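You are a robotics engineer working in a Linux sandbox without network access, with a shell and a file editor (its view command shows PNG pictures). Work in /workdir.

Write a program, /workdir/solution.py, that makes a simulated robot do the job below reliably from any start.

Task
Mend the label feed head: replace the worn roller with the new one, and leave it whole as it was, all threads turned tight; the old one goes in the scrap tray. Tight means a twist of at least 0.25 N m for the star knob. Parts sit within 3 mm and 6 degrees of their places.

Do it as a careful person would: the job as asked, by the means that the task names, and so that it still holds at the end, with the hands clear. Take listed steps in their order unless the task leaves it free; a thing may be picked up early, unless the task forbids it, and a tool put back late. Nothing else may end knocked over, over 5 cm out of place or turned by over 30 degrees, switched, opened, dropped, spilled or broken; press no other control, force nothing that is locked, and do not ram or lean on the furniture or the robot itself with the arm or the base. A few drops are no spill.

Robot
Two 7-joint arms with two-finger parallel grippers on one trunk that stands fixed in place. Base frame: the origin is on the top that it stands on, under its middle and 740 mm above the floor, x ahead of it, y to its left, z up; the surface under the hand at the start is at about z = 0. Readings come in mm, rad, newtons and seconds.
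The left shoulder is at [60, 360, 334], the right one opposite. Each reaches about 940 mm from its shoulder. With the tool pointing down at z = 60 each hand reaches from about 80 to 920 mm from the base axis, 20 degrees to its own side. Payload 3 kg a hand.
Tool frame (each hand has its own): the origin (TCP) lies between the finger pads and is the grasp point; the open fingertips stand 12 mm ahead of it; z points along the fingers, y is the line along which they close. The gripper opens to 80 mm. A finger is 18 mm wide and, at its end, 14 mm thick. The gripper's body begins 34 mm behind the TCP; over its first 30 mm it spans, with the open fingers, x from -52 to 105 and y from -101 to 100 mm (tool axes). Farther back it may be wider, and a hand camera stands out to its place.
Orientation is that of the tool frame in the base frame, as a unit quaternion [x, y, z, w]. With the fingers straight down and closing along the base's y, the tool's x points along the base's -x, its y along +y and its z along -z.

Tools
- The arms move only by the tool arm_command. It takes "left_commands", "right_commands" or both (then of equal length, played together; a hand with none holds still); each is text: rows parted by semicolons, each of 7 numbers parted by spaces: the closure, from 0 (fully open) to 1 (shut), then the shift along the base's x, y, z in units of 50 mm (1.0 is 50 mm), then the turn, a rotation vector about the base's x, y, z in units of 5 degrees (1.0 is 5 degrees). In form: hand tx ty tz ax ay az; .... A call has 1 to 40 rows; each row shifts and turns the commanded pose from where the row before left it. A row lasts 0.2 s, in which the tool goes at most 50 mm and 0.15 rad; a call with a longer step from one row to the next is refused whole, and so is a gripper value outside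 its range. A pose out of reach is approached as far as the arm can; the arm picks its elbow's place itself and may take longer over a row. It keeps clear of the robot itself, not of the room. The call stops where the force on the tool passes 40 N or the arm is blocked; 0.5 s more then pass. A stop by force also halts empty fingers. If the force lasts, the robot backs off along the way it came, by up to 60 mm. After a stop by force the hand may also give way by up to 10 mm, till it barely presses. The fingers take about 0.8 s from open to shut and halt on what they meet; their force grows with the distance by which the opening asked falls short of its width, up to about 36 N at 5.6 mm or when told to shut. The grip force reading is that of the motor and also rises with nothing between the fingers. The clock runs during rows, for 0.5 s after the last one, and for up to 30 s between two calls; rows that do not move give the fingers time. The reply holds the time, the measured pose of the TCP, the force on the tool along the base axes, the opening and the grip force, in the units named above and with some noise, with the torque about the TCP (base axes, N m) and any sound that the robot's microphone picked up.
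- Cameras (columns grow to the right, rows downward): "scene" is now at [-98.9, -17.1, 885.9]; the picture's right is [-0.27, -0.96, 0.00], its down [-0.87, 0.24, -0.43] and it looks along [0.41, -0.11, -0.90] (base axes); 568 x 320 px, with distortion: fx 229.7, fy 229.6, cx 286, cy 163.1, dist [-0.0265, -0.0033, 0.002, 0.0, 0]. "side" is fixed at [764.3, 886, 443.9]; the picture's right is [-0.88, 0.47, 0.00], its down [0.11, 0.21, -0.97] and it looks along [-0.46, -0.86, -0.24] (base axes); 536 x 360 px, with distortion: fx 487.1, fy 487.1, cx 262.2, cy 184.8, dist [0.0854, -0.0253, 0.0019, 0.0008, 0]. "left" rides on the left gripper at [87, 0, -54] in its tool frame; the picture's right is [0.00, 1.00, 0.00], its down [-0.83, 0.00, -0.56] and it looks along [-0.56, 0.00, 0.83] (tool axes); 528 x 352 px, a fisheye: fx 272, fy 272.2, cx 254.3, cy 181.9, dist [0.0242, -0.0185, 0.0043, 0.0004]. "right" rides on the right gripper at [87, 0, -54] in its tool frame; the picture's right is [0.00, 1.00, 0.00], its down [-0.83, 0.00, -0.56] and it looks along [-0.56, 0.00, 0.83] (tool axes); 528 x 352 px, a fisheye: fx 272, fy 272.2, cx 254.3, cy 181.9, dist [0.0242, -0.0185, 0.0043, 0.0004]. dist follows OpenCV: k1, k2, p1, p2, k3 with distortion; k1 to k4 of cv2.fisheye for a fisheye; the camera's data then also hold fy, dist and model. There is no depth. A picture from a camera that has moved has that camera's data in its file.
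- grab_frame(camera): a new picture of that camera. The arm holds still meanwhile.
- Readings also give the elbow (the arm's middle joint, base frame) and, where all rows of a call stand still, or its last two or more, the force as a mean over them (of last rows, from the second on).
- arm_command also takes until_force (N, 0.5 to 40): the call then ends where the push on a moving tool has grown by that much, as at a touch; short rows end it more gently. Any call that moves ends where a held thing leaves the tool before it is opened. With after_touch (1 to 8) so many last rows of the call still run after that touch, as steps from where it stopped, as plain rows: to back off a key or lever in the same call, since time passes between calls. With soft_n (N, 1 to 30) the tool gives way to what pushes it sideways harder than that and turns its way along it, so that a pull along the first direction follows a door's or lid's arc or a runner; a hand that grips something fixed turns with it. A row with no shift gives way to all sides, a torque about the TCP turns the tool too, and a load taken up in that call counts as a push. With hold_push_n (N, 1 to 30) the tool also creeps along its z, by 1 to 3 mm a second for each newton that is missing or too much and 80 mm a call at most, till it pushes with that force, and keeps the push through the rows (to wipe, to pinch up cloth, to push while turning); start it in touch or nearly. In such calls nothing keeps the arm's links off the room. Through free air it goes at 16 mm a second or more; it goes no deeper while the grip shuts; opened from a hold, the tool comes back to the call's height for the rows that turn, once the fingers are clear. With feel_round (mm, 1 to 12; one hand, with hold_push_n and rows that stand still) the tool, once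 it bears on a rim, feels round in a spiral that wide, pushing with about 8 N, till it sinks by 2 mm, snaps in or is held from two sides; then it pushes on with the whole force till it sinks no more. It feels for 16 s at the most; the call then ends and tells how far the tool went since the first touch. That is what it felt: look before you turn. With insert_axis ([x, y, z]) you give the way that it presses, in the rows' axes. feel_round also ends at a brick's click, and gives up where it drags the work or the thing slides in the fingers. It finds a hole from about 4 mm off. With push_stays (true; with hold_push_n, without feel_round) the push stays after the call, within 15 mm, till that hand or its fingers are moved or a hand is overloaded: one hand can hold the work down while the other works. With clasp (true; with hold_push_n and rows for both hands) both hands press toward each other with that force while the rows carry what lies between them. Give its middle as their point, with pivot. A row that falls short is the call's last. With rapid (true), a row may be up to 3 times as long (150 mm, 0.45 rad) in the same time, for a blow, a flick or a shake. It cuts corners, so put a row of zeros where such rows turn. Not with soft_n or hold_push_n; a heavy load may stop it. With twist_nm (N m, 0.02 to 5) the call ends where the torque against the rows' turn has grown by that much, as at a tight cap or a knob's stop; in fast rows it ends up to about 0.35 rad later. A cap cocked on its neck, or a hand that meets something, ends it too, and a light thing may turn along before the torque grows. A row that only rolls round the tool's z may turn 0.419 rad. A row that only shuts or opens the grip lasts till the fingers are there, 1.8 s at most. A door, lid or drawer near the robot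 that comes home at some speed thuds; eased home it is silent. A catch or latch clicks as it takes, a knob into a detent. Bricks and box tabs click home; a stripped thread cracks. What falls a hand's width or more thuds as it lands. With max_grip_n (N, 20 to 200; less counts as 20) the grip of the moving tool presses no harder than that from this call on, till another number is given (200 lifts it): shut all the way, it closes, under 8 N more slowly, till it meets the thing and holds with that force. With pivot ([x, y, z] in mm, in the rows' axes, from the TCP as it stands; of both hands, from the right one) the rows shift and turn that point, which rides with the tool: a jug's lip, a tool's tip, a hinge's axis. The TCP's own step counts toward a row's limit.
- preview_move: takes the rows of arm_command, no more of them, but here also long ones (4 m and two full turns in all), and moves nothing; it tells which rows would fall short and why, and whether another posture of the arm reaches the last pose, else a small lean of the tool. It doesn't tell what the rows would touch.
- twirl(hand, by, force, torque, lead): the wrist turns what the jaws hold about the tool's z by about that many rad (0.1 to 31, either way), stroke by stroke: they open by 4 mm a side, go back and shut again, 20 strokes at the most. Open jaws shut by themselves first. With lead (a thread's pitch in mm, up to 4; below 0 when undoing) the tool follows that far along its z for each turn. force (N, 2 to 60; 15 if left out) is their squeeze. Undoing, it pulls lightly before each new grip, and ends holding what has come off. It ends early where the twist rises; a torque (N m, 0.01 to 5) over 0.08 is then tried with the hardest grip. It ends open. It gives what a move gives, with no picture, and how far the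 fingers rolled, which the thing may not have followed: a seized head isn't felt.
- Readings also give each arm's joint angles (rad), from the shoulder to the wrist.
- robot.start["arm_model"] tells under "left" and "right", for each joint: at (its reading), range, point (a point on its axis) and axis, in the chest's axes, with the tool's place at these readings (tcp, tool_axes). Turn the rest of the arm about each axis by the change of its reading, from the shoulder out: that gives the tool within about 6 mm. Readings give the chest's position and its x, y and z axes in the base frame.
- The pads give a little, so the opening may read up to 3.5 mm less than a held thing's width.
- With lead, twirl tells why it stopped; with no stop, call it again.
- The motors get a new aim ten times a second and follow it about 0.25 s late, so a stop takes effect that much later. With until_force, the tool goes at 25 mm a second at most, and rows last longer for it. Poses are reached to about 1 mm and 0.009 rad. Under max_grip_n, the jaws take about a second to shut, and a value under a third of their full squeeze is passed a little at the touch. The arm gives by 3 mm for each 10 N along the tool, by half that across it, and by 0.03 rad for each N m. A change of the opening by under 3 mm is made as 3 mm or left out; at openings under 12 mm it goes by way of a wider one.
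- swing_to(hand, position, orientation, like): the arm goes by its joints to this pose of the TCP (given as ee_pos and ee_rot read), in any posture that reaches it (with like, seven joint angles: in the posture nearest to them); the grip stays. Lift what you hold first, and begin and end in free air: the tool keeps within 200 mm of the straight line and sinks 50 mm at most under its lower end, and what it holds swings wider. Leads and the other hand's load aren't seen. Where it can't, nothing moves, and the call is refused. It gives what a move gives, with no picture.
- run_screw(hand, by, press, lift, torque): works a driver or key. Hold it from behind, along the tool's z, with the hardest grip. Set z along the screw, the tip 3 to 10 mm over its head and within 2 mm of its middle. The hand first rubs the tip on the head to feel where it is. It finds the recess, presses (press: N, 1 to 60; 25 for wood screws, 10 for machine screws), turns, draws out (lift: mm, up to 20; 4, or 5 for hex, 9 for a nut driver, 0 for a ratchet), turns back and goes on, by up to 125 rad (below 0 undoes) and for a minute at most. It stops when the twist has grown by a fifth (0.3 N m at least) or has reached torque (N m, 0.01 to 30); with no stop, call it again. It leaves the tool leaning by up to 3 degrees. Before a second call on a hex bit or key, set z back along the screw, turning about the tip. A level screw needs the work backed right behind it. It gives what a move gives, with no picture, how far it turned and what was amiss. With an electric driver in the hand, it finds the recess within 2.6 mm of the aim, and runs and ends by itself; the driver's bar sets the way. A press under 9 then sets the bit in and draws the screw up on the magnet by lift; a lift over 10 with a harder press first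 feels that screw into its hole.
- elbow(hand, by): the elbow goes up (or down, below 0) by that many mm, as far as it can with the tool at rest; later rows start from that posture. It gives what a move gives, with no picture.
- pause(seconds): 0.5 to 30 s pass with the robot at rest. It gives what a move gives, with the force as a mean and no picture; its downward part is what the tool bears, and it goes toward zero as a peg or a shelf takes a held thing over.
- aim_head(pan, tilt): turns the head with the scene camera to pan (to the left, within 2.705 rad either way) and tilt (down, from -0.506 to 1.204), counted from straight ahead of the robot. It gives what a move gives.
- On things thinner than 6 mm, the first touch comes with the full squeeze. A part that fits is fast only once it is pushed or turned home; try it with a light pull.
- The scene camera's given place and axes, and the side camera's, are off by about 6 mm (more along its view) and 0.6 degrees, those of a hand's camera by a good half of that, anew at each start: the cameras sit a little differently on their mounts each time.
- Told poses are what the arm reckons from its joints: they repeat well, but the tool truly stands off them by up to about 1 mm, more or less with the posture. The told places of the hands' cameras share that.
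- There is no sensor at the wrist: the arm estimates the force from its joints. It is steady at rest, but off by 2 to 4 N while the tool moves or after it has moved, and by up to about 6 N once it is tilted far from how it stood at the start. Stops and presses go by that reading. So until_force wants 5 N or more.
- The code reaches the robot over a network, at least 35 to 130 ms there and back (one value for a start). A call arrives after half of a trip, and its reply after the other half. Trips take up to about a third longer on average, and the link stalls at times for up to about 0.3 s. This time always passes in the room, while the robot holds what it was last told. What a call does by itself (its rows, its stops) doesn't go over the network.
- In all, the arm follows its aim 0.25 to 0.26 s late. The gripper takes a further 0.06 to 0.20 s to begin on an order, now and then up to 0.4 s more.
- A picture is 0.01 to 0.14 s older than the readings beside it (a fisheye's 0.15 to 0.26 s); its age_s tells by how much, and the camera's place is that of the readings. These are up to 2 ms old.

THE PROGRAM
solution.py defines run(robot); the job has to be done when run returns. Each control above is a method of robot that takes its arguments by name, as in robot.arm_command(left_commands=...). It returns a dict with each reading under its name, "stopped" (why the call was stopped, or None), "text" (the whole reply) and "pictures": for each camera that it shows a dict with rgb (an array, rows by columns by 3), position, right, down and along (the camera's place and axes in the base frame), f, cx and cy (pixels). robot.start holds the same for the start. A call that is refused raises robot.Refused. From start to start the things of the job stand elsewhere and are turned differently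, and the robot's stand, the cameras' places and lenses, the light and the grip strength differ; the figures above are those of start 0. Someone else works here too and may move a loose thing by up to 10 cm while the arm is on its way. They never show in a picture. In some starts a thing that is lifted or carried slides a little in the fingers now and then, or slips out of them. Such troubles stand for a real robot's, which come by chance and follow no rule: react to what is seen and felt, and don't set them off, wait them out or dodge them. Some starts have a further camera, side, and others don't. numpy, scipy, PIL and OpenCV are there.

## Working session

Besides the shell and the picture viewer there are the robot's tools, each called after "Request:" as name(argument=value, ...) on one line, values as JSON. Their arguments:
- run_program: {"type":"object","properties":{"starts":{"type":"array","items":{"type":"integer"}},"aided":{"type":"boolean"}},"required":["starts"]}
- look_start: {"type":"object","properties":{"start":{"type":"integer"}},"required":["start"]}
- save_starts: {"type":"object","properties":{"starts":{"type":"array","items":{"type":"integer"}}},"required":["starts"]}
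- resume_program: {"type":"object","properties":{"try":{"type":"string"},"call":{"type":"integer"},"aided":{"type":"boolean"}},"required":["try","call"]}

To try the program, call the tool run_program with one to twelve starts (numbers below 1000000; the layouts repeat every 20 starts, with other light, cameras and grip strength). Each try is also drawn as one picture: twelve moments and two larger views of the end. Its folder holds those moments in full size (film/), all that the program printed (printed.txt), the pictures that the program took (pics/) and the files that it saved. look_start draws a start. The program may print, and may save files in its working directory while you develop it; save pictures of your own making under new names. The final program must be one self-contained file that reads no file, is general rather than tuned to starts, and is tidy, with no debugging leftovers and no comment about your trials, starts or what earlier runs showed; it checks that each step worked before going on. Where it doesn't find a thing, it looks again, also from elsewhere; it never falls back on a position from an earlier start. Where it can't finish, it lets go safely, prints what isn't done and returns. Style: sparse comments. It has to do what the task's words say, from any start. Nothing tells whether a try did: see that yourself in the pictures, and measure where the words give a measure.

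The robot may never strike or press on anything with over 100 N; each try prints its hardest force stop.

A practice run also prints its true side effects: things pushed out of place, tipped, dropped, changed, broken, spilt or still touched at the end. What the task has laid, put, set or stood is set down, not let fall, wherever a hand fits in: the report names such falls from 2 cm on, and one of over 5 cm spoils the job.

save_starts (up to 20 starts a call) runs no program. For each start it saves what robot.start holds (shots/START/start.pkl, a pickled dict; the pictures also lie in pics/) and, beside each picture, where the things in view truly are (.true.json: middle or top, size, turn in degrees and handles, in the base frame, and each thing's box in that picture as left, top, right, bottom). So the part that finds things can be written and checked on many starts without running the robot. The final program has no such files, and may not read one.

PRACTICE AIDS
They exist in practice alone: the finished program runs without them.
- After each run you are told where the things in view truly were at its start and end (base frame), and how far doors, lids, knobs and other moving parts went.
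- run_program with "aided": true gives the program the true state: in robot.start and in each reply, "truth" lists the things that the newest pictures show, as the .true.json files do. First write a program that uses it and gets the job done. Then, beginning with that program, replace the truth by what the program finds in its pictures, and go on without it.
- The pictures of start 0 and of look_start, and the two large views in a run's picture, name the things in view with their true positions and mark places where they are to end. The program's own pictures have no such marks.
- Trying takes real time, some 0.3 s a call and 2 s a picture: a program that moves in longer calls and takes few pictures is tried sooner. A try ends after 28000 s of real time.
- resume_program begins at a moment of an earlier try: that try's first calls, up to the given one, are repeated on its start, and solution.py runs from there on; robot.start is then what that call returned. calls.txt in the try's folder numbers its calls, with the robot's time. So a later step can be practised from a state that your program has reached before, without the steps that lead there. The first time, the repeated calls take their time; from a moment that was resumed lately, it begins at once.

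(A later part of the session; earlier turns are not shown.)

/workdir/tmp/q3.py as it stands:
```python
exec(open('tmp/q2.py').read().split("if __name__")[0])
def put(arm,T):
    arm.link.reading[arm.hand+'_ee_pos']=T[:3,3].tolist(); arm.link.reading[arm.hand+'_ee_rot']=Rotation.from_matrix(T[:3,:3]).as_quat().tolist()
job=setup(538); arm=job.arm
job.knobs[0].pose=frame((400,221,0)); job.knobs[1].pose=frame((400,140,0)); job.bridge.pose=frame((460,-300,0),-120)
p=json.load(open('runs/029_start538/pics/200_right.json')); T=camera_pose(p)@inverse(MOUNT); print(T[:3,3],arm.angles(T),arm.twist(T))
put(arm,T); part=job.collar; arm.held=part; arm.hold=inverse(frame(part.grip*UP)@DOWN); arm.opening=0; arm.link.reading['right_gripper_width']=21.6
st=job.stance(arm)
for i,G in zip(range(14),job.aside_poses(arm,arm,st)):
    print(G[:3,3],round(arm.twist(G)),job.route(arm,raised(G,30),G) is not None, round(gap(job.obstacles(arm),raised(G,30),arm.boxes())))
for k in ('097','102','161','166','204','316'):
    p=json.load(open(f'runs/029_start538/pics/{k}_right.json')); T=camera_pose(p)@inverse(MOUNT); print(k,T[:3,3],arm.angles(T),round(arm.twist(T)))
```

```bash
cd /workdir; for s in 7 18 19 13 47 58 59 62 65 71 76 89; do echo "== $s"; grep -h '!!' runs/034_start$s/log.txt | cut -c1-150; grep -v '^ ' runs/034_start$s/printed.txt | cut -c1-110 | uniq -c | head -12; done
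```

```text
== 7
!! plan {np.str_('second star knob'): 2, np.str_('bridge'): 1, np.str_('new roller'): 1}
!! dropping bridge [ 357.3 -219.4  184.1] y-57.0 l0.4
!! Trying again: the bridge slipped out of the fingers.
!! dropping new roller [267.2  39.4 209. ] y-25.4 l2.7
!! Trying again: the new roller slipped out of the fingers.
!! Trying again: the fingers met something on their way to the new roller.
!! Trying again: the right hand can not get at the new roller.
!! Trying again: the left hand can not get at the new roller.
!! Trying again: the left hand can not get at the new roller.
!! Trying again: the right hand can not get at the new roller.
!! Trying again: the left hand can not get at the new roller.
!! Trying again: the right hand can not get at the new roller.
!! Trying again: the left hand can not get at the new roller.
!! Trying again: the right hand can not get at the new roller.
!! Trying again: the left hand can not get at the new roller.
!! Trying again: the right hand can not get at the new roller.
!! Stopped, as it went wrong too often. Not done: put on the new roller; put on the collar; put on the bridge; tighten the first star knob; tighten th
!! robot time 631.9 real 898 pictures 43
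      1 Stopped, as it went wrong too often. Not done: put on the new roller; put on the collar; put on the bridge; ti
      1 robot time 631.9 real 898 pictures 43
== 18
!! plan {np.str_('second star knob'): 2, np.str_('new roller'): 1, np.str_('worn roller'): 1}
!! dropping worn roller [ 312.3 -135.9   59.9] y-132.4 l0.1
!! Trying again: the worn roller slipped out of the fingers.
!! Trying again: the right hand can not get at the new roller.
!! Trying again: the left hand can not get at the new roller.
!! Trying again: the right hand can not get at the new roller.
!! Trying again: the left hand can not get at the new roller.
!! Trying again: the right hand can not get at the new roller.
!! Trying again: the left hand can not get at the new roller.
!! Trying again: the left hand can not get at the new roller.
!! Trying again: the right hand can not get at the new roller.
!! Trying again: the left hand can not get at the new roller.
!! Trying again: the right hand can not get at the new roller.
!! Trying again: the left hand can not get at the new roller.
!! Trying again: the right hand can not get at the new roller.
!! Stopped, as it went wrong too often. Not done: put on the new roller; put on the collar; put on the bridge; tighten the first star knob; tighten th
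!! robot time 1204.0 real 2625 pictures 34
      1 Stopped, as it went wrong too often. Not done: put on the new roller; put on the collar; put on the bridge; ti
      1 robot time 1204.0 real 2625 pictures 34
== 19
!! plan {np.str_('second star knob'): 1, np.str_('bridge'): 2, np.str_('new roller'): 1}
!! dropping second star knob [371.  -11.6  83.9] y114.8 l0.0
!! Trying again: the second star knob slipped out of the fingers.
!! dropping new roller [341.2 175.8  60.3] y-0.0 l0.1
!! Trying again: the new roller slipped out of the fingers.
!! dropping bridge [274.4  46.7 144.7] y-97.8 l0.3
!! Trying again: the bridge slipped out of the fingers.
!! Trying again: the right hand can not get at the bridge.
!! Trying again: the right hand can not get at the bridge.
!! Trying again: the left hand can not get at the bridge.
!! Trying again: the left hand can not get at the bridge.
!! Trying again: the right hand can not get at the bridge.
!! Trying again: the left hand can not get at the bridge.
!! Trying again: the right hand can not get at the bridge.
!! Trying again: the left hand can not get at the bridge.
!! Trying again: the right hand can not get at the bridge.
!! Trying again: the left hand can not get at the bridge.
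!! Trying again: the right hand can not get at the bridge.
!! Stopped, as it went wrong too often. Not done: put on the bridge; tighten the first star knob; tighten the second star knob; check the head.
!! robot time 677.8 real 961 pictures 49
      1 Stopped, as it went wrong too often. Not done: put on the bridge; tighten the first star knob; tighten the sec
      1 robot time 677.8 real 961 pictures 49
== 13
!! plan {np.str_('new roller'): 1, np.str_('bridge'): 2, np.str_('second star knob'): 1}
!! dropping second star knob [255.   22.2 167.7] y-88.7 l0.5
!! Trying again: the second star knob slipped out of the fingers.
!! Trying again: the right arm was held up: stopped in row 3 (right hand): the force on the tool passed its limit at 40 N (the readings are from after
!! Trying again: the right arm was held up: stopped in row 3 (right hand): the force on the tool passed its limit at 42 N (the readings are from after
!! Trying again: the right arm was held up: stopped in row 2 (right hand): the force on the tool passed its limit at 40 N (the readings are from after
!! Trying again: the right arm was held up: stopped in row 3 (right hand): the force on the tool passed its limit at 42 N (the readings are from after
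!! Trying again: the right arm was held up: out of reach.
!! dropping bridge [ 360.5 -459.7   55.6] y-30.0 l0.9
!! Trying again: the bridge slipped out of the fingers.
!! Trying again: the collar slipped out of the fingers.
!! Trying again: the collar is not in sight.
!! Trying again: the right hand can not get at the collar.
!! Trying again: the left hand can not get at the collar.
!! Trying again: the left hand can not get at the collar.
!! Trying again: the left hand can not get at the collar.
!! Trying again: the right hand can not get at the collar.
!! Trying again: the left hand can not get at the collar.
!! Trying again: the right hand can not get at the collar.
!! Trying again: the left hand can not get at the collar.
!! Trying again: the right hand can not get at the collar.
!! Trying again: the left hand can not get at the collar.
!! Stopped, as it went wrong too often. Not done: take off the collar; put the worn roller in the scrap tray; put on the new roller; put on the collar
!! robot time 1036.7 real 1297 pictures 77
      1 Stopped, as it went wrong too often. Not done: take off the collar; put the worn roller in the scrap tray; put
      1 robot time 1036.7 real 1297 pictures 77
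== 47
!! plan {np.str_('worn roller'): 1, np.str_('new roller'): 1, np.str_('second star knob'): 1}
!! dropping second star knob [319.2 260.1  71.8] y150.0 l0.2
!! Trying again: the second star knob slipped out of the fingers.
!! dropping worn roller [312.5 -21.4 144.3] y-112.0 l0.4
!! Trying again: the worn roller slipped out of the fingers.
!! dropping new roller [ 427.  -297.7  210.6] y-77.8 l2.3
!! Trying again: the new roller slipped out of the fingers.
!! Trying again: the new roller is not in sight.
!! Trying again: the new roller is not in sight.
!! Trying again: the new roller is not in sight.
!! Trying again: the new roller is not in sight.
!! Trying again: the new roller is not in sight.
!! Trying again: the new roller is not in sight.
!! Trying again: the new roller is not in sight.
!! Trying again: the new roller is not in sight.
!! Trying again: the new roller is not in sight.
!! Trying again: the new roller is not in sight.
!! Trying again: the new roller is not in sight.
!! Stopped, as it went wrong too often. Not done: put on the new roller; put on the collar; put on the bridge; tighten the first star knob; tighten th
!! robot time 1550.7 real 2008 pictures 186
      1 Stopped, as it went wrong too often. Not done: put on the new roller; put on the collar; put on the bridge; ti
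      1 robot time 1550.7 real 2008 pictures 186
== 58
!! plan {np.str_('worn roller'): 1, np.str_('new roller'): 1, np.str_('collar'): 2}
!! dropping worn roller [269.   31.2 144. ] y-100.4 l0.1
!! Trying again: the worn roller slipped out of the fingers.
!! Trying again: the fingers met something on their way to the worn roller.
!! Trying again: the right hand can not get at the worn roller.
!! Trying again: the right hand can not get at the worn roller.
!! Trying again: the left hand can not get at the worn roller.
!! Trying again: the left hand can not get at the worn roller.
!! Trying again: the right hand can not get at the worn roller.
!! Trying again: the left hand can not get at the worn roller.
!! Trying again: the right hand can not get at the worn roller.
!! Trying again: the left hand can not get at the worn roller.
!! Trying again: the right hand can not get at the worn roller.
!! Trying again: the left hand can not get at the worn roller.
!! Stopped, as it went wrong too often. Not done: put the worn roller in the scrap tray; put on the new roller; put on the collar; put on the bridge; 
!! robot time 504.2 real 739 pictures 31
      1 Stopped, as it went wrong too often. Not done: put the worn roller in the scrap tray; put on the new roller; p
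      1 robot time 504.2 real 739 pictures 31
== 59
!! plan {np.str_('new roller'): 1, np.str_('bridge'): 2, np.str_('worn roller'): 1}
!! dropping worn roller [259.9  66.7 143.6] y-93.7 l0.2
!! Trying again: the worn roller slipped out of the fingers.
!! Trying again: the right hand can not get at the worn roller.
!! Trying again: the fingers met something on their way to the worn roller.
!! Trying again: the fingers met something on their way to the worn roller.
!! Trying again: the fingers met something on their way to the worn roller.
!! Trying again: the fingers met something on their way to the worn roller.
!! Trying again: the fingers met something on their way to the worn roller.
!! Trying again: the fingers met something on their way to the worn roller.
!! Trying again: the fingers met something on their way to the worn roller.
!! Trying again: the fingers met something on their way to the worn roller.
!! Trying again: the fingers met something on their way to the worn roller.
!! Trying again: the fingers met something on their way to the worn roller.
!! Stopped, as it went wrong too often. Not done: put the worn roller in the scrap tray; put on the new roller; put on the collar; put on the bridge; 
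!! robot time 822.8 real 1068 pictures 78
      1 Stopped, as it went wrong too often. Not done: put the worn roller in the scrap tray; put on the new roller; p
      1 robot time 822.8 real 1068 pictures 78
== 62
!! plan {np.str_('worn roller'): 1, np.str_('new roller'): 1, np.str_('bridge'): 2}
!! Trying again: the bridge slipped out of the fingers.
!! dropping bridge [421.6 108.  115.9] y-47.3 l3.5
!! Trying again: the bridge slipped out of the fingers.
!! Trying again: the fingers met something on their way to the bridge.
!! Trying again: the fingers met something on their way to the bridge.
!! dropping worn roller [277.3  62.2  60. ] y-50.4 l0.3
!! Trying again: the worn roller slipped out of the fingers.
!! Trying again: the fingers met something on their way to the worn roller.
!! Trying again: the fingers met something on their way to the worn roller.
!! Trying again: the right hand can not get at the worn roller.
!! Trying again: the right hand can not get at the worn roller.
!! Trying again: the right hand can not get at the worn roller.
!! Trying again: the left hand can not get at the worn roller.
!! Trying again: the left hand can not get at the worn roller.
!! Trying again: the left hand can not get at the worn roller.
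!! Trying again: the right hand can not get at the worn roller.
!! Trying again: the left hand can not get at the worn roller.
!! Trying again: the right hand can not get at the worn roller.
!! Stopped, as it went wrong too often. Not done: put the worn roller in the scrap tray; put on the new roller; put on the collar; put on the bridge; 
!! robot time 819.3 real 1077 pictures 64
      1 Stopped, as it went wrong too often. Not done: put the worn roller in the scrap tray; put on the new roller; p
      1 robot time 819.3 real 1077 pictures 64
== 65
!! plan {np.str_('worn roller'): 1, np.str_('second star knob'): 2, np.str_('new roller'): 1}
!! dropping worn roller [ 359.  -139.7  120.2] y-61.0 l0.1
!! Trying again: the worn roller slipped out of the fingers.
!! dropping new roller [185.2  12.2  60. ] y1.1 l0.3
!! Trying again: the new roller slipped out of the fingers.
!! dropping second star knob [ 349.9 -227.3  132.1] y59.8 l0.2
!! Trying again: the second star knob slipped out of the fingers.
!! Trying again: the left hand can not get at the second star knob.
!! Trying again: the right hand can not get at the second star knob.
!! Trying again: the left hand can not get at the second star knob.
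!! Trying again: the right hand can not get at the second star knob.
!! Trying again: the left hand can not get at the second star knob.
!! Trying again: the right hand can not get at the second star knob.
!! Trying again: the left hand can not get at the second star knob.
!! Trying again: the right hand can not get at the second star knob.
!! Trying again: the left hand can not get at the second star knob.
!! Trying again: the right hand can not get at the second star knob.
!! Trying again: the left hand can not get at the second star knob.
!! Stopped, as it went wrong too often. Not done: tighten the second star knob; check the head.
!! robot time 884.9 real 1232 pictures 60
      1 Stopped, as it went wrong too often. Not done: tighten the second star knob; check the head.
      1 robot time 884.9 real 1232 pictures 60
== 71
!! plan {np.str_('bridge'): 1, np.str_('second star knob'): 2, np.str_('new roller'): 1}
!! dropping bridge [236.8 -61.1 143.8] y-106.2 l0.4
!! Trying again: the bridge slipped out of the fingers.
!! dropping new roller [ 242.6 -204.7  132.1] y82.4 l0.1
!! Trying again: the new roller slipped out of the fingers.
!! Trying again: the left hand can not get at the new roller.
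!! Trying again: the left hand can not get at the new roller.
!! Trying again: the right hand can not get at the new roller.
!! Trying again: the left hand can not get at the new roller.
!! Trying again: the right hand can not get at the new roller.
!! Trying again: the left hand can not get at the new roller.
!! Trying again: the right hand can not get at the new roller.
!! Trying again: the left hand can not get at the new roller.
!! Trying again: the right hand can not get at the new roller.
!! Trying again: the left hand can not get at the new roller.
!! Trying again: the right hand can not get at the new roller.
!! Stopped, as it went wrong too often. Not done: put on the new roller; put on the collar; put on the bridge; tighten the first star knob; tighten th
!! robot time 677.4 real 980 pictures 42
      1 Stopped, as it went wrong too often. Not done: put on the new roller; put on the collar; put on the bridge; ti
      1 robot time 677.4 real 980 pictures 42
== 76
!! plan {np.str_('first star knob'): 2, np.str_('collar'): 2, np.str_('new roller'): 1}
!! dropping new roller [191.5  -5.   60. ] y10.8 l0.4
!! Trying again: the new roller slipped out of the fingers.
!! Trying again: the new roller is not in sight.
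!! Trying again: the new roller is not in sight.
!! Trying again: the new roller is not in sight.
!! Trying again: the new roller is not in sight.
!! Trying again: the new roller is not in sight.
!! Trying again: the new roller is not in sight.
!! Trying again: the new roller is not in sight.
!! Trying again: the new roller is not in sight.
!! Trying again: the new roller is not in sight.
!! Trying again: the new roller is not in sight.
!! Trying again: the new roller is not in sight.
!! Stopped, as it went wrong too often. Not done: put on the new roller; put on the collar; put on the bridge; tighten the first star knob; tighten th
!! robot time 1674.9 real 1954 pictures 193
      1 Stopped, as it went wrong too often. Not done: put on the new roller; put on the collar; put on the bridge; ti
      1 robot time 1674.9 real 1954 pictures 193
== 89
!! plan {}
!! pretending
!! Trying again: something lies in the way of the collar.
!! Trying again: something lies in the way of the collar.
!! Trying again: the new roller slipped out of the fingers.
!! The feed head is mended.
!! robot time 1125.0 real 1592 pictures 79
      1 The feed head is mended.
      1 robot time 1125.0 real 1592 pictures 79
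```

```bash
cd /workdir && cat tmp/q8.py; echo ----; cat tmp/q2.py; echo ----; cat tmp/q11.py; echo ---; cat tmp/mock.py; echo ---; cat tmp/mkresume.py
```

```text
exec(open('tmp/q3.py').read().split("job=setup")[0])
def replay(run,hand):
    job=Repair(Mock(pickle.load(open(f'shots/{int(run.split("start")[1])%20}/start.pkl','rb')))); job.link.reading=dict(job.link.reading)
    files=[f for f in sorted(glob.glob(f'runs/{run}/pics/*.json')) if '000_' not in f]; job.files=iter(files)
    def picture(cam):
        f=next(job.files); p=json.load(open(f)); p['rgb']=np.array(Image.open(f[:-4]+'png').convert('RGB'))
        if cam!='scene': put(job.arms[cam=='right'],camera_pose(p)@inverse(MOUNT))
        return p
    job.link.picture=picture; job.link.call=lambda *a,**k:None; job.park=lambda a:None; job.travel=lambda *a:None
    job.survey(); return job
if __name__=='__main__':
    job=replay('031_start719','right'); arm=job.arm; part=job.knobs[1]; job.knobs[0].pose=frame((399,80,0)); part.lose()
    job.files=iter(f'runs/031_start719/pics/{k}_right.json' for k in (197,200,204)); job.link.reading['right_gripper_width']=0
    print(job.examine(part,np.array([442,-119,12.])),apply(part.pose,part.middle),part.pose[:3,2].round(2)*100,lean(part.pose))
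    st=job.bench.standing; s=st[(st[:,0]<600)&(np.abs(st[:,1]+116)<10)]; print([(x,s[s[:,0]==x][:,2].max()) for x in np.unique(s[:,0])[:8]])
    pickle.dump((job.head,job.bench,[p.pose for p in job.parts]),open('tmp/s719.pkl','wb'))
    for shift in (0,10,20,30):
      job.bench.standing=st+(shift,0,0)
      for a in job.arms:
        for k,(opening,frames,slants) in enumerate(grip_kinds(part)):
            boxes,floor=np.array(hand_boxes(min(opening,80)),float),part.heights(part.pose).min(); pts=job.obstacles(a,part); r=[]
            for slant in slants:
                for T,way in product(frames,{slant,-slant}):
                    tool=T@nudge((0,0,0,0,way,0))@frame((part.grip-part.core)*UP)@DOWN
                    short=max(floor+0.9-lowest(tool,boxes),0)
                    if short<9 and lean(tool@DOWN)<55:
                        tool=raised(tool,short)
                        if a.likely(tool): r.append((round(gap(pts,tool,boxes),1),way,a.angles(tool).round().tolist()))
            if r: print(shift,a.hand,k,sorted(r)[-2:])
----
import sys,json,glob,pickle; sys.path.insert(0,'/workdir')
import numpy as np, cv2
from PIL import Image
from solution import *
np.set_printoptions(precision=0,suppress=True,linewidth=200)
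class Mock:
    class Refused(Exception): pass
    def __init__(s,start): s.start=start
    def preview_move(s,**k): return {'text':'ok'}
cfg={300:((255,-100),(256,91)),321:((255,-200),(218,-14)),343:((255,-150),(217,48)),364:((255,100),(156,190)),386:((305,-200),(315,17)),407:((305,50),(213,274)),429:((255,100),(405,200)),451:((255,-200),(104,-73)),473:((255,100),(150,161)),495:((305,-250),(238,76)),516:((305,-150),(173,24)),538:((255,100),(56,233))}
def setup(s):
    h,n=cfg[s]
    job=Repair(Mock(pickle.load(open(f'shots/{s%20}/start.pkl','rb'))))
    f=[f for f in sorted(glob.glob(f'runs/029_start{s}/pics/*_scene.json')) if '000_' not in f][0]
    p=json.load(open(f)); p['rgb']=np.array(Image.open(f[:-4]+'png').convert('RGB'))
    v=View(p,camera_pose(p)); rough=find_head(v); head=frame((*h,0),-90)
    v.pose=frame(head[:3,3]-rough[:3,3])@v.pose
    job.head=head; job.bench=Bench(v,head); job.arm=min(job.arms,key=lambda a:a.strain(head))
    job.link.reading=dict(job.link.reading)
    o=job.other(job.arm); ja=list(job.link.reading[o.hand+'_joint angles']); ja[0]=-np.pi/2; job.link.reading[o.hand+'_joint angles']=ja
    job.new.pose=frame((*n,0)); job.tray.pose=frame((h[0]+45,h[1]-270,0),-90)
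    for part,x,z in ((job.knobs[0],-POST,KNOB_SEAT),(job.knobs[1],POST,KNOB_SEAT),(job.bridge,0,BRIDGE_SEAT),(job.collar,SHAFT,ROLLER_TOP),(job.worn,SHAFT,ROLLER_SEAT)):
        part.pose=part.seat=head@frame((x,0,z))
    job.bridge.facing=frame(yaw=0 if abs(job.arm.twist(job.head@DOWN))<90 else 180)
    return job
if __name__=='__main__':
  for s in cfg:
    job=setup(s); arm=job.arm; out=[]
    for part in (*job.knobs,job.bridge,job.collar):
        arm.held=part; arm.hold=inverse(part.facing@frame(part.grip*UP)@DOWN)
        st=job.stance(arm); g=job.aside_poses(arm,arm,st); T=next(g); part.pose=T@arm.hold
        out.append(f'{part.pose[:2,3]} d{apart(part.pose,part.seat):.0f} tw{arm.twist(T):.0f}')
    print(s,*out,sep='   ')
----
exec(open('tmp/q2.py').read().split("if __name__")[0])
import time
for s in cfg:
    job=setup(s); arm=job.arm; out=[]
    for part in (job.knobs[0],job.bridge,job.collar):
        arm.held=part; arm.hold=inverse(part.facing@frame(part.grip*UP)@DOWN); part.pose=next(job.aside_poses(arm,arm,job.stance(arm)))@arm.hold
    part=job.knobs[1]
    for slant in (45,90,135,-135,180):
        t=time.time(); arm.held=part; arm.hold=inverse(frame(part.core*UP)@nudge((0,0,0,0,slant,0))@frame((part.grip-part.core)*UP)@DOWN)
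        st=job.stance(arm); T=next(job.aside_poses(arm,arm,st),None)
        out.append(f'{slant}: none' if T is None else f'{slant}:l{lean(st):.0f} {T[:2,3]} r{job.bench.room_at(T[None,None,:3,3]).item():.0f} e{arm.effort(T):.0f} {time.time()-t:.0f}s')
    print(s,*out,sep=' | ')
---
exec(open('/workdir/tmp/dev.py').read())
np.set_printoptions(precision=1,suppress=True,linewidth=200)
class Mock:
    class Refused(Exception): pass
    def __init__(s,start): s.start=start
    def preview_move(s,**k): return {'text':'ok'}
def rebuild(run,n):
    st=int(run.split('start')[1])%20
    robot=Mock(load(f'/workdir/shots/{st}/start.pkl')); job=Repair(robot)
    d=load(f'/workdir/runs/{run}/v{n:03d}.pkl'); job.link.reading=d['read']; job.head=d['head']
    for p in job.parts: p.pose=d['poses'][p.name]
    for k in (1,2,3):
        s=load(f'/workdir/runs/{run}/v00{k}.pkl'); scene=View(s['pic'],camera_pose(s['pic'])); rough=find_head(scene)
        if rough is not None: break
        print('no head in',run,k)
    scene.pose=frame(job.head[:3,3]-rough[:3,3])@scene.pose; job.bench=Bench(scene,job.head); job.scene=scene
    job.arm=min(job.arms,key=lambda arm:abs(arm.radius(job.head)-530))
    for part,x,z,top in ((job.knobs[0],-POST,KNOB_SEAT,STUD_TOP),(job.knobs[1],POST,KNOB_SEAT,STUD_TOP),(job.bridge,0,BRIDGE_SEAT,STUD_TOP),(job.collar,SHAFT,ROLLER_TOP,SHAFT_TOP),(job.worn,SHAFT,ROLLER_SEAT,SHAFT_TOP),(job.new,SHAFT,ROLLER_SEAT,SHAFT_TOP)):
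        part.seat,part.pin_top=job.head@frame((x,0,z)),top
    job.bridge.facing=frame(yaw=0 if abs(job.arm.twist(job.head@DOWN))<90 else 180)
    return job,d
---
import sys,pickle,numpy as np
run,n,first,lost=sys.argv[1],int(sys.argv[2]),int(sys.argv[3]),sys.argv[4]
d=pickle.load(open(f'/workdir/runs/{run}/v{n:03d}.pkl','rb'))
L=lambda a:None if a is None else np.round(a,5).tolist()
open('/workdir/tmp/resume.py','w').write(f'''
# ---- practice harness: goes on from a saved state
_survey_state = dict(head={L(d['head'])}, poses={ {k:L(v) for k,v in d['poses'].items()} }, mount={L(d['mount'])}, hand={d['hand']!r})
def _survey(self):
    S = _survey_state
    self.head = np.array(S['head']); self.arm = min(self.arms, key=lambda arm: abs(arm.radius(self.head) - 522))
    arm = self.arms[S['hand'] == 'right']; arm.mount, arm.calibrated = np.array(S['mount']), True
    for a in self.arms:
        a.opening = float(a.read('gripper_width'))
        if abs(a.bearing(a.pose) - 90 * a.side) < 3: a.parked = True
    self.bridge.facing = frame(yaw=0 if abs(self.arm.twist(self.head @ DOWN)) < 90 else 180)
    for part, x, z, top in ((self.knobs[0], -POST, KNOB_SEAT, STUD_TOP), (self.knobs[1], POST, KNOB_SEAT, STUD_TOP),
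                            (self.bridge, 0, BRIDGE_SEAT, STUD_TOP), (self.collar, SHAFT, ROLLER_TOP, SHAFT_TOP),
                            (self.worn, SHAFT, ROLLER_SEAT, SHAFT_TOP), (self.new, SHAFT, ROLLER_SEAT, SHAFT_TOP)):
        part.seat, part.pin_top = self.head @ frame((x, 0, z)), top
    for p in self.parts:
        p.pose = None if S['poses'][p.name] is None else np.array(S['poses'][p.name])
        p.seated = p.seat is not None and p.pose is not None and np.allclose(p.pose[:3, 3], p.seat[:3, 3], atol=0.5)
        if p.name == {lost!r}: p.lose()
    self.bench = Bench(self.overview(), self.head)
_steps = Repair.steps
Repair.steps = lambda self: [('resume', lambda: _survey(self))] + _steps(self)[{first}:]
''')
```

```bash
cd /workdir && cat src/d_finding.py src/c_parts.py
```

```text
MOUNT_SPREAD = (3, 3, 3, 0.4, 0.4, 0.4)


def best(fits):
    return max(fits, key=lambda found: found[0], default=(0.0, None))


def settle(views, shapes, pose, middle, spread, reaches=(12, 7, 4, 2, 2)):
    """Fits shapes near a pose; spread tells how far they may shift and turn, about middle in the base's axes.

    Six more numbers in spread let the camera sit a little off; that correction is returned last.
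    """
    middle = frame(apply(pose, middle))
    after = inverse(middle) @ pose

    def placed(v):
        return middle @ nudge(v) @ after, nudge(v[6:]) if len(v) > 6 else np.eye(4)

    def terms(v):
        T, correction = placed(v)
        return [(view, shape, inverse(view.pose @ correction) @ T)
                for view in views for shape in shapes if shape.colour]

    v, share = fit(terms, spread, reaches)
    return share, *placed(v)


def settle_flat(view, part, pose, height_known):
    spread = (15, 15, 0.1 if height_known else 3, 0.01, 0.01, 15 if part.period or part.lies(pose) else 0.01)
    return best(settle([view], part.shapes, pose @ frame(yaw=yaw), part.middle, spread)[:2]
                for yaw in ((0, 20, -20) if part.period else (0,)))


def calibrate(views, shapes, pose):
    """Fits a pose on the bench, and the hand camera's place on its mount, to views from several sides."""
    return settle(views, shapes, pose, np.zeros(3), (10, 10, 0.01, 0.01, 0.01, 4, *MOUNT_SPREAD), (16, 10, 6, 3, 2, 2))


def patches(view, part, sizes=(0.3, 1.7)):
    """Poses at which the part, standing on the bench, would explain a patch of its colour."""
    found = []
    for pixel, mask in view.blobs(part.colour)[:12]:
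        at = view.on_level(pixel, 0.6 * part.height)
        if at is None:
            continue
        pose = frame((*at[:2], 0))
        if part.long:
            pixels = np.argwhere(mask)[:, ::-1]
            spots = [view.on_level(p, part.height) for p in pixels[::1 + len(pixels) // 150]]
            spots = np.array([spot[:2] for spot in spots if spot is not None] + [at[:2]] * 2)
            pose = frame((*at[:2], 0), heading(np.linalg.eigh(np.cov(spots.T))[1][:, 1]))
        size = mask.sum() / max(view.cover(part.shapes, pose).sum(), 1)
        if sizes[0] < size < sizes[1]:
            found.append((abs(np.log(size)), pose))
    return [pose for _, pose in sorted(found, key=lambda item: item[0])]


def attitudes(part):
    """Evenly spread ways that a part may lie, about its middle."""
    for tilt in np.arange(0, 181 if part.period == 60 else 91, 22.5):
        axes = ring(tilt, n=max(1, round(16 * np.sin(np.radians(tilt)))))
        for axis, spin in product(axes, range(0, part.period or 1, 15)):
            T = frame(rot=turn((*axis, 0))) @ frame(-part.middle, spin)
            if not part.long or abs(T[2, 0]) < 0.6:
                yield T


def triangulate(views, part, place):
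    """The point near a place at which the most views show a patch of the part's colour, and those views."""
    rays = [(view, view.ray(view.pixels(apply(pose, part.middle)))) for view in views
            for pose in patches(view, part, (0.15, 5))[:4]]
    found = []
    for group in (*combinations(rays, 2), *combinations(rays, 3)):
        seeing = [view for view, _ in group]
        if len(set(seeing)) == len(group):
            across = np.vstack([np.eye(3) - np.outer(ray, ray) for _, ray in group])
            eyes = np.concatenate([view.pose[:3, 3] - ray * (ray @ view.pose[:3, 3]) for view, ray in group])
            point = np.linalg.lstsq(across, eyes, rcond=None)[0]
            miss = np.linalg.norm(across @ point - eyes)
            if -15 < point[2] < 170:
                found.append((20 * len(group) - miss - 0.1 * np.linalg.norm(point - place), point, seeing))
    return best(found)[1:] if found else (None, [])


def by_arrow(views, bridge, pose, correction):
    """Of the four ways round that the bridge may lie in one place, the one that its arrow shows."""
    def evidence(T):
        return sum(np.sum(view.edges(ARROW, inverse(view.pose @ correction) @ T, 3)[3] - 0.3) for view in views)

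    return max((T @ frame(yaw=yaw) for T in (pose, pose @ bridge.flip) for yaw in (0, 180)), key=evidence)


def locate(views, part, point, calibrated):
    """The pose of a part that lies any way up about a point, from views all round; None if it isn't there."""
    middle, size = frame(point), np.linalg.norm(part.points - part.middle, axis=1).max()
    around = [Prism(ring(size + 8), -size / 2, size / 2)]
    masks = np.array([view.mask(part.colour) & view.cover(around, middle) for view in views])
    shown = 1 - np.array([view.hidden for view in views])

    def overlap(T, correction=frame()):
        covers = np.array([part.patch(view, view.pose @ inverse(view.pose @ correction) @ T) for view in views]) & shown
        return np.count_nonzero(covers & masks) / max(np.count_nonzero(covers | masks), 1)

    def refine(guesses):
        spread = (15, 15, 15, 20, 20, 20) + (() if calibrated else MOUNT_SPREAD)
        reaches = (max(size / 3, 12), 14, 8, 5, 3, 2, 2)
        fits = [settle(views, part.shapes, T, part.middle, spread, reaches) for T in guesses]
        return best((share + 2 * overlap(T, correction), T, correction) for share, T, correction in fits)

    guesses = sorted((middle @ T for T in attitudes(part)), key=overlap)[-5:]
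    merit, pose, correction = refine(guesses + [T @ part.flip for T in guesses])
    if part.long and part.width:
        pose = by_arrow(views, part, pose, correction)
        merit, pose, _ = refine(pose @ frame(part.middle, rot=turn((roll, 0, 0))) @ frame(-part.middle)
                                for roll in (0, -16, 16, -32, 32))
    if merit < 1.6:
        return None
    if not part.period and lean(pose) > 90:
        pose = pose @ part.flip
    return frame(apply(pose, part.middle) - part.middle, heading(pose[:3, 0])) if lean(pose) < 3.5 else pose


def find_head(view):
    """The head's pose, but for half a turn: a blue bar with two orange patches, of which glare may hide one."""
    def spots(colour, least, z):
        found = [view.on_level(pixel, z) for pixel, _ in view.blobs(colour, least)[:12]]
        return [spot[:2] for spot in found if spot is not None]

    def rated(a, b):
        pose = frame((*(a + b) / 2, 0), heading(b - a))
        bar = apply(pose, at_height(rectangle(-50, 50, -6, 6), KNOB_SEAT))
        blue = view.sample(view.tint('blue'), view.pixels(bar[None])).mean()
        return blue - abs(np.linalg.norm(b - a) - 2 * POST) / 50, pose

    knobs, bars = spots('orange', 12, 123), spots('blue', 60, KNOB_SEAT)
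    mirrored = [(a, 2 * middle - a) for a, middle in product(knobs, bars)]
    for pairs, least in ((combinations(knobs, 2), 0.2), (mirrored, 0.0)):
        merit, pose = best(rated(a, b) for a, b in pairs)
        if merit > least:
            return pose
    return None


class Bench:
    """The bare stretches of the bench, the leaflet on it and the wall behind it, as the scene camera shows them."""
    CELL = 5.0

    def __init__(self, view, head):
        self.cells = np.stack(np.meshgrid(np.arange(-100, 950, self.CELL), np.arange(-800, 800, self.CELL), 0.0,
                                          indexing='ij'), -1)[:, :, 0]
        pixels = view.pixels(self.cells)
        chroma = cv2.GaussianBlur(view.chroma, (0, 0), 1.0)
        around = np.linalg.norm(self.cells - head[:3, 3], axis=2) < 300
        off_colour = np.linalg.norm(chroma - np.median(view.sample(chroma, pixels)[around], 0), axis=2)
        steps = cv2.morphologyEx(view.brightness, cv2.MORPH_GRADIENT, np.ones((3, 3), np.uint8))
        usual = np.median(view.sample(steps, pixels)[around])
        taken = ((off_colour > 0.06) | (steps > 0.06 + 1.5 * usual)).astype(np.uint8)
        taken = cv2.morphologyEx(taken, cv2.MORPH_CLOSE, np.ones((5, 5), np.uint8))
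        self.room = self.CELL * cv2.distanceTransform(1 - view.sample(taken, pixels, 1), cv2.DIST_L2, 5)

        ahead = self.cells[..., 0]
        self.back = np.max(ahead + self.room, where=self.room > 30, initial=head[0, 3] + 400)
        wall = [(self.back, y, z) for y in range(-800, 800, 25) for z in range(0, 720, 30)]
        tall = (ahead > head[0, 3] + 100) & (ahead < self.back)
        for z in np.arange(0, 200, 10):
            tall &= view.sample(taken, view.pixels(self.cells + z * UP)) > 0
        tall = cv2.morphologyEx(tall.astype(np.uint8), cv2.MORPH_OPEN, np.ones((3, 21), np.uint8))
        tall = cv2.dilate(tall, np.ones((1, 9), np.uint8))
        height = tall * np.minimum(30 + 2.6 * self.CELL * np.cumsum(tall, 0), 270)
        layers = [self.cells[::2, ::3][height[::2, ::3] > z] + z * UP for z in range(0, 270, 22)]
        self.standing = np.vstack([wall, *layers])

    def hides(self, point):
        """Whether a point lies behind the wall or the leaflet."""
        misses = [np.linalg.norm(self.standing[:, :2] - point[:2] + (x, 0), axis=1).min() for x in (0, 20)]
        return point[0] > self.back or max(misses) < 9

    def room_at(self, points):
        index = (points[..., :2] - self.cells[0, 0, :2]) / self.CELL
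        return View.sample(self.room, index[..., ::-1])
class Part:
    """A loose part. Its shapes stand on z = 0 and repeat every period degrees about z; 0 means round.

    The fingers close along its y, with the tool's origin at the height grip; a slanting grip turns about core.
    """

    def __init__(self, name, colour, shapes, period, core=0, grip=0, width=0):
        self.name, self.colour, self.shapes, self.period = name, colour, shapes, period
        self.core, self.grip, self.width, self.long = core, grip, width, period == 180
        self.points = np.vstack([shape.levels().reshape(-1, 3) for shape in shapes if shape.z1 > shape.z0])
        self.height = self.points[:, 2].max()
        self.middle = np.array([0, 0, self.height / 2])
        self.flip = frame(2 * self.middle, rot=turn((0, 180, 0)))
        self.pose, self.last_place, self.facing = None, None, frame()
        self.seat, self.pin_top, self.seated = None, None, False

    def patch(self, view, T):
        """The pixels that show the part's own colour."""
        body = self.shapes[0]
        from_below = apply(inverse(T), view.pose[:3, 3])[2] < body.z0
        in_front = [shape for shape in self.shapes if from_below and shape.z1 <= body.z0]
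        return view.cover([body], T) & (1 - view.cover(in_front, T))

    def heights(self, T):
        return apply(T, self.points)[:, 2]

    def lies(self, T):
        """Whether a round part or a knob is on its side."""
        return not self.long and 8 < lean(T) < 172

    def lose(self):
        if self.pose is not None:
            self.pose, self.last_place, self.seated = None, apply(self.pose, self.middle), False


def mark(outline, z, colour):
    return Prism(outline, z, z, colour)


def roller(name, colour, hub):
    ends = [mark(ring(9, n=32), 56, hub), mark(ring(4.3, n=24), 56, 'dark')]
    return Part(name, colour, [Prism(ring(20), 0.8, 55.2, colour), Prism(ring(9, n=8), 0, 56), *ends], 0, 44, 50, 39.4)


def knob(name):
    star = ring(lambda a: 16.75 + 1.85 * np.cos(6 * a), n=72)
    foot = mark(ring(9, n=32), 0, 'yellow').placed(frame(rot=turn((180, 0, 0))))
    shapes = [Prism(star, 10.6, 22.6, 'warm'), Prism(ring(9, n=16), 0, 10.6), foot]
    return Part(name, 'orange', shapes, 60, 16.6, 19.5, 31.4)


def collar():
    shapes = [Prism(ring(12), 0, 12, 'yellow'), mark(ring(4.3, n=24), 12, 'dark')]
    return Part('collar', 'yellow', shapes, 0, 6, 14, 21.6)


ARROW = mark(polygon([(39.7, -2.8), (47.1, -14.4), (54.4, -2.8)], 1.5), 8, 'light')


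def bridge():
    holes = [mark(ring(4.5, x, n=20), 8, 'dark') for x in (-POST, DRIVE, SHAFT, POST)]
    holes += [hole.placed(frame(8 * UP, rot=turn((180, 0, 0)))) for hole in holes]
    return Part('bridge', 'blue', [Prism(rectangle(-98, 98, -16, 16), 0, 8, 'blue'), ARROW, *holes], 180, 4, 14.8, 31.6)


TRAY_FLOOR = 4.0


def tray():
    return Part('scrap tray', 'yellow', [Prism(rectangle(-75, 75, -60, 60), 0, 38, 'yellow')], 180)


# The feed head, in its own axes: x along the bridge, y toward its back.
POST, DRIVE, SHAFT = 78.0, -20.5, 16.5
ROLLER_SEAT, BRIDGE_SEAT, KNOB_SEAT = 29.0, 98.0, 106.0
PLATE_TOP, ROLLER_TOP, SHAFT_TOP, STUD_TOP = 26.0, 85.0, 105.0, 117.0
PITCH = 1.25
HEAD_SCREWS = [Prism(ring(3.7, x, y, 16), 26.5, 29, 'dark') for x in (-115, 115) for y in (-55, 55)]
HEAD_BASE = [Prism(rectangle(-132, 132, -63, 63, 8), 0, PLATE_TOP), Prism(rectangle(-152, 152, -11, 11, 8), 0, 10)]
HEAD_BODY = [Prism(rectangle(-112, -43, -58, -43, 8), 0, 80), Prism(ring(6, 59, 47, 8), 0, 90),
             Prism(ring(16, DRIVE, n=16), 0, 97), *(Prism(ring(4, x, n=8), 0, SHAFT_TOP) for x in (DRIVE, SHAFT)),
             *(Prism(ring(r, x, n=8), 0, top) for x in (-POST, POST) for r, top in ((8, BRIDGE_SEAT), (4, STUD_TOP)))]

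# The hand, in the tool's axes.
DOWN = frame(rot=np.diag([-1.0, 1.0, -1.0]))
WRIST = frame(-260 * UP)
MOUNT = frame((87, 0, -54), rot=turn((0, -34.22, 0)) @ turn((0, 0, 90)))


def fingers(opening):
    side = np.array([(0, 12), (0, -7), (8, -7), (17, -16), (17, -45), (30, -45), (30, -16), (15, -2), (14, 12)], float)
    return [Prism(polygon(side + (opening / 2, 0), 8), -9, 9, at=frame(rot=np.array([[0, 0, s], [s, 0, 0], [0, 1, 0]])))
            for s in (1, -1)]


def hand_boxes(opening):
    """The room that the hand takes up, as lowest and highest corners."""
    pad = opening / 2 + 14
    return [((-9, -pad, -7), (9, pad, 12)), ((-10, -pad - 16, -45), (10, pad + 16, -7)),
            ((-36, -102, -110), (36, 102, -34)), ((-52, -25, -110), (105, 25, -34)), ((-46, -46, -280), (46, 46, -110))]
```

```bash
cd /workdir && ls runs/034_start76 | grep -v pkl; ls runs/034_start76/film; grep -n -A32 '!! dropping new' runs/034_start76/log.txt | cut -c1-210
```

```text
calls.txt
film
film.png
log.txt
pics
printed.txt
solution.py
00_0s.png
01_100s.png
02_213s.png
03_513s.png
04_714s.png
05_936s.png
06_1078s.png
07_1222s.png
08_1323s.png
09_1465s.png
10_1503s.png
11_1675s.png
262:!! dropping new roller [191.5  -5.   60. ] y10.8 l0.4
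263-      t=430.4 arm_c l n=2  p=[191.6, -5.0, 109.9] w=51.5 F=[0.0, 0.8, 0.4] Mz=-0.03 
264-      t=432.3 arm_c l n=4  p=[191.5, -5.0, 109.9] w=0.0 F=[0.0, 1.0, 0.2] Mz=-0.04 
265-!! Trying again: the new roller slipped out of the fingers.
266-  > put_back new roller t=432.3
267-  > put_on new roller t=432.3
268-  > search new roller t=432.3
269-      t=435.6 arm_c l n=13  p=[192.1, -5.3, 260.6] w=0.0 F=[-0.1, -0.3, 0.1] Mz=-0.07 
270-    travel left  v031 -> [191.6  -4.9 260. ] yaw [-205.2    0.     0. ] twist -90
271-      t=442.8 arm_c l n=32  p=[165.2, 23.4, 157.7] w=0.0 F=[0.8, 0.0, 3.0] Mz=0.12 
272-    travel left  v032 -> [166.6  24.4 158. ] yaw [-7.4  0.   0. ] twist 110
273-      t=447.1 arm_c l n=18  p=[167.1, 24.5, 157.6] w=0.0 F=[2.4, -0.6, 0.3] Mz=0.04 
274-    travel left  v033 -> [166.6  24.4 158. ] yaw [-117.4    0.     0. ] twist 0
275-      t=451.4 arm_c l n=18  p=[166.9, 24.5, 158.3] w=0.0 F=[0.5, -0.9, 0.4] Mz=0.03 
276-    travel left  v034 -> [166.6  24.4 158. ] yaw [-227.4    0.     0. ] twist -110
277-    locate new roller v035 near [162.8  25.9  16.4] -> [181.8   6.4  20.1] y-135.4 l90.0 | true [163.0, 26.0, 20.0] y-136.0 l90 err [-0.9  0.3  0.1] q (0.85, 0.9, 10)
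278-  > pick left new roller t=451.4
279-      t=454.5 arm_c l n=2  p=[166.9, 24.5, 158.2] w=65.4 F=[0.5, -0.9, 0.3] Mz=0.04 
280-      t=455.7 arm_c l n=2  p=[166.9, 24.5, 158.2] w=53.6 F=[0.5, -0.9, 0.4] Mz=0.04 
281-      t=462.9 arm_c l n=32  p=[175.2, 14.9, 68.1] w=53.6 F=[1.1, -0.2, 2.5] Mz=0.14 
282-    travel left  v035 -> [174.5  13.8  68. ] yaw [-45.4  10.7  10.5] twist 71
283-    sight left new roller v036 True [182.2   5.9  20. ] y-135.5 l90.0 | true [163.0, 26.0, 20.0] y-136.0 l90 err [-0.4 -0.2 -0. ] q [0.79]
284-      t=464.1 arm_c l n=3  p=[174.2, 12.9, 59.7] w=53.6 F=[1.4, -0.2, 2.4] Mz=0.16 
285-      t=466.9 arm_c l n=11 {'until_force': 10} p=[175.4, 12.7, 26.2] w=53.6 F=[0.5, -1.0, 3.1] Mz=0.16 
286-      t=468.1 arm_c l n=3  p=[175.3, 13.0, 25.0] w=53.6 F=[0.8, -1.0, 2.9] Mz=0.2 
287-      t=469.2 arm_c l n=3  p=[175.1, 13.8, 26.0] w=53.6 F=[0.9, -1.4, 1.8] Mz=0.07 
288-      t=470.7 arm_c l n=3  p=[174.3, 13.7, 26.1] w=39.4 F=[1.7, -1.1, 1.6] Mz=0.12 
289-      t=472.3 arm_c l n=5  p=[174.3, 13.5, 50.5] w=39.4 F=[0.9, -0.6, -1.8] Mz=0.07 
290-    measure_hold  v037 None hold [ 6.3 -0.2 -4.7] y74.4 l75.6 at [142.4  45.5  44.7] y45.2 l90.4 | true [162.0, 26.0, 44.0] y-135.0 l90 err [ 0.1 -0.4  0.5] q [0.96]
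291-  > lay_aside left left t=472.3
292-    measure_hold  v038 None hold [ 6.3 -0.1 -4.7] y74.3 l75.6 at [142.4  45.4  44.8] y45.4 l90.5 | true [162.0, 26.0, 44.0] y-135.0 l90 err [ 0.1 -0.4  0.6] q [0.93]
293-    stance left v038 [-9.3  9.1 16.5] y-0.0 l27.6
294-      t=482.1 arm_c l n=36  p=[624.6, 379.1, 89.9] w=39.4 F=[1.7, 1.5, 0.8] Mz=0.1 
```

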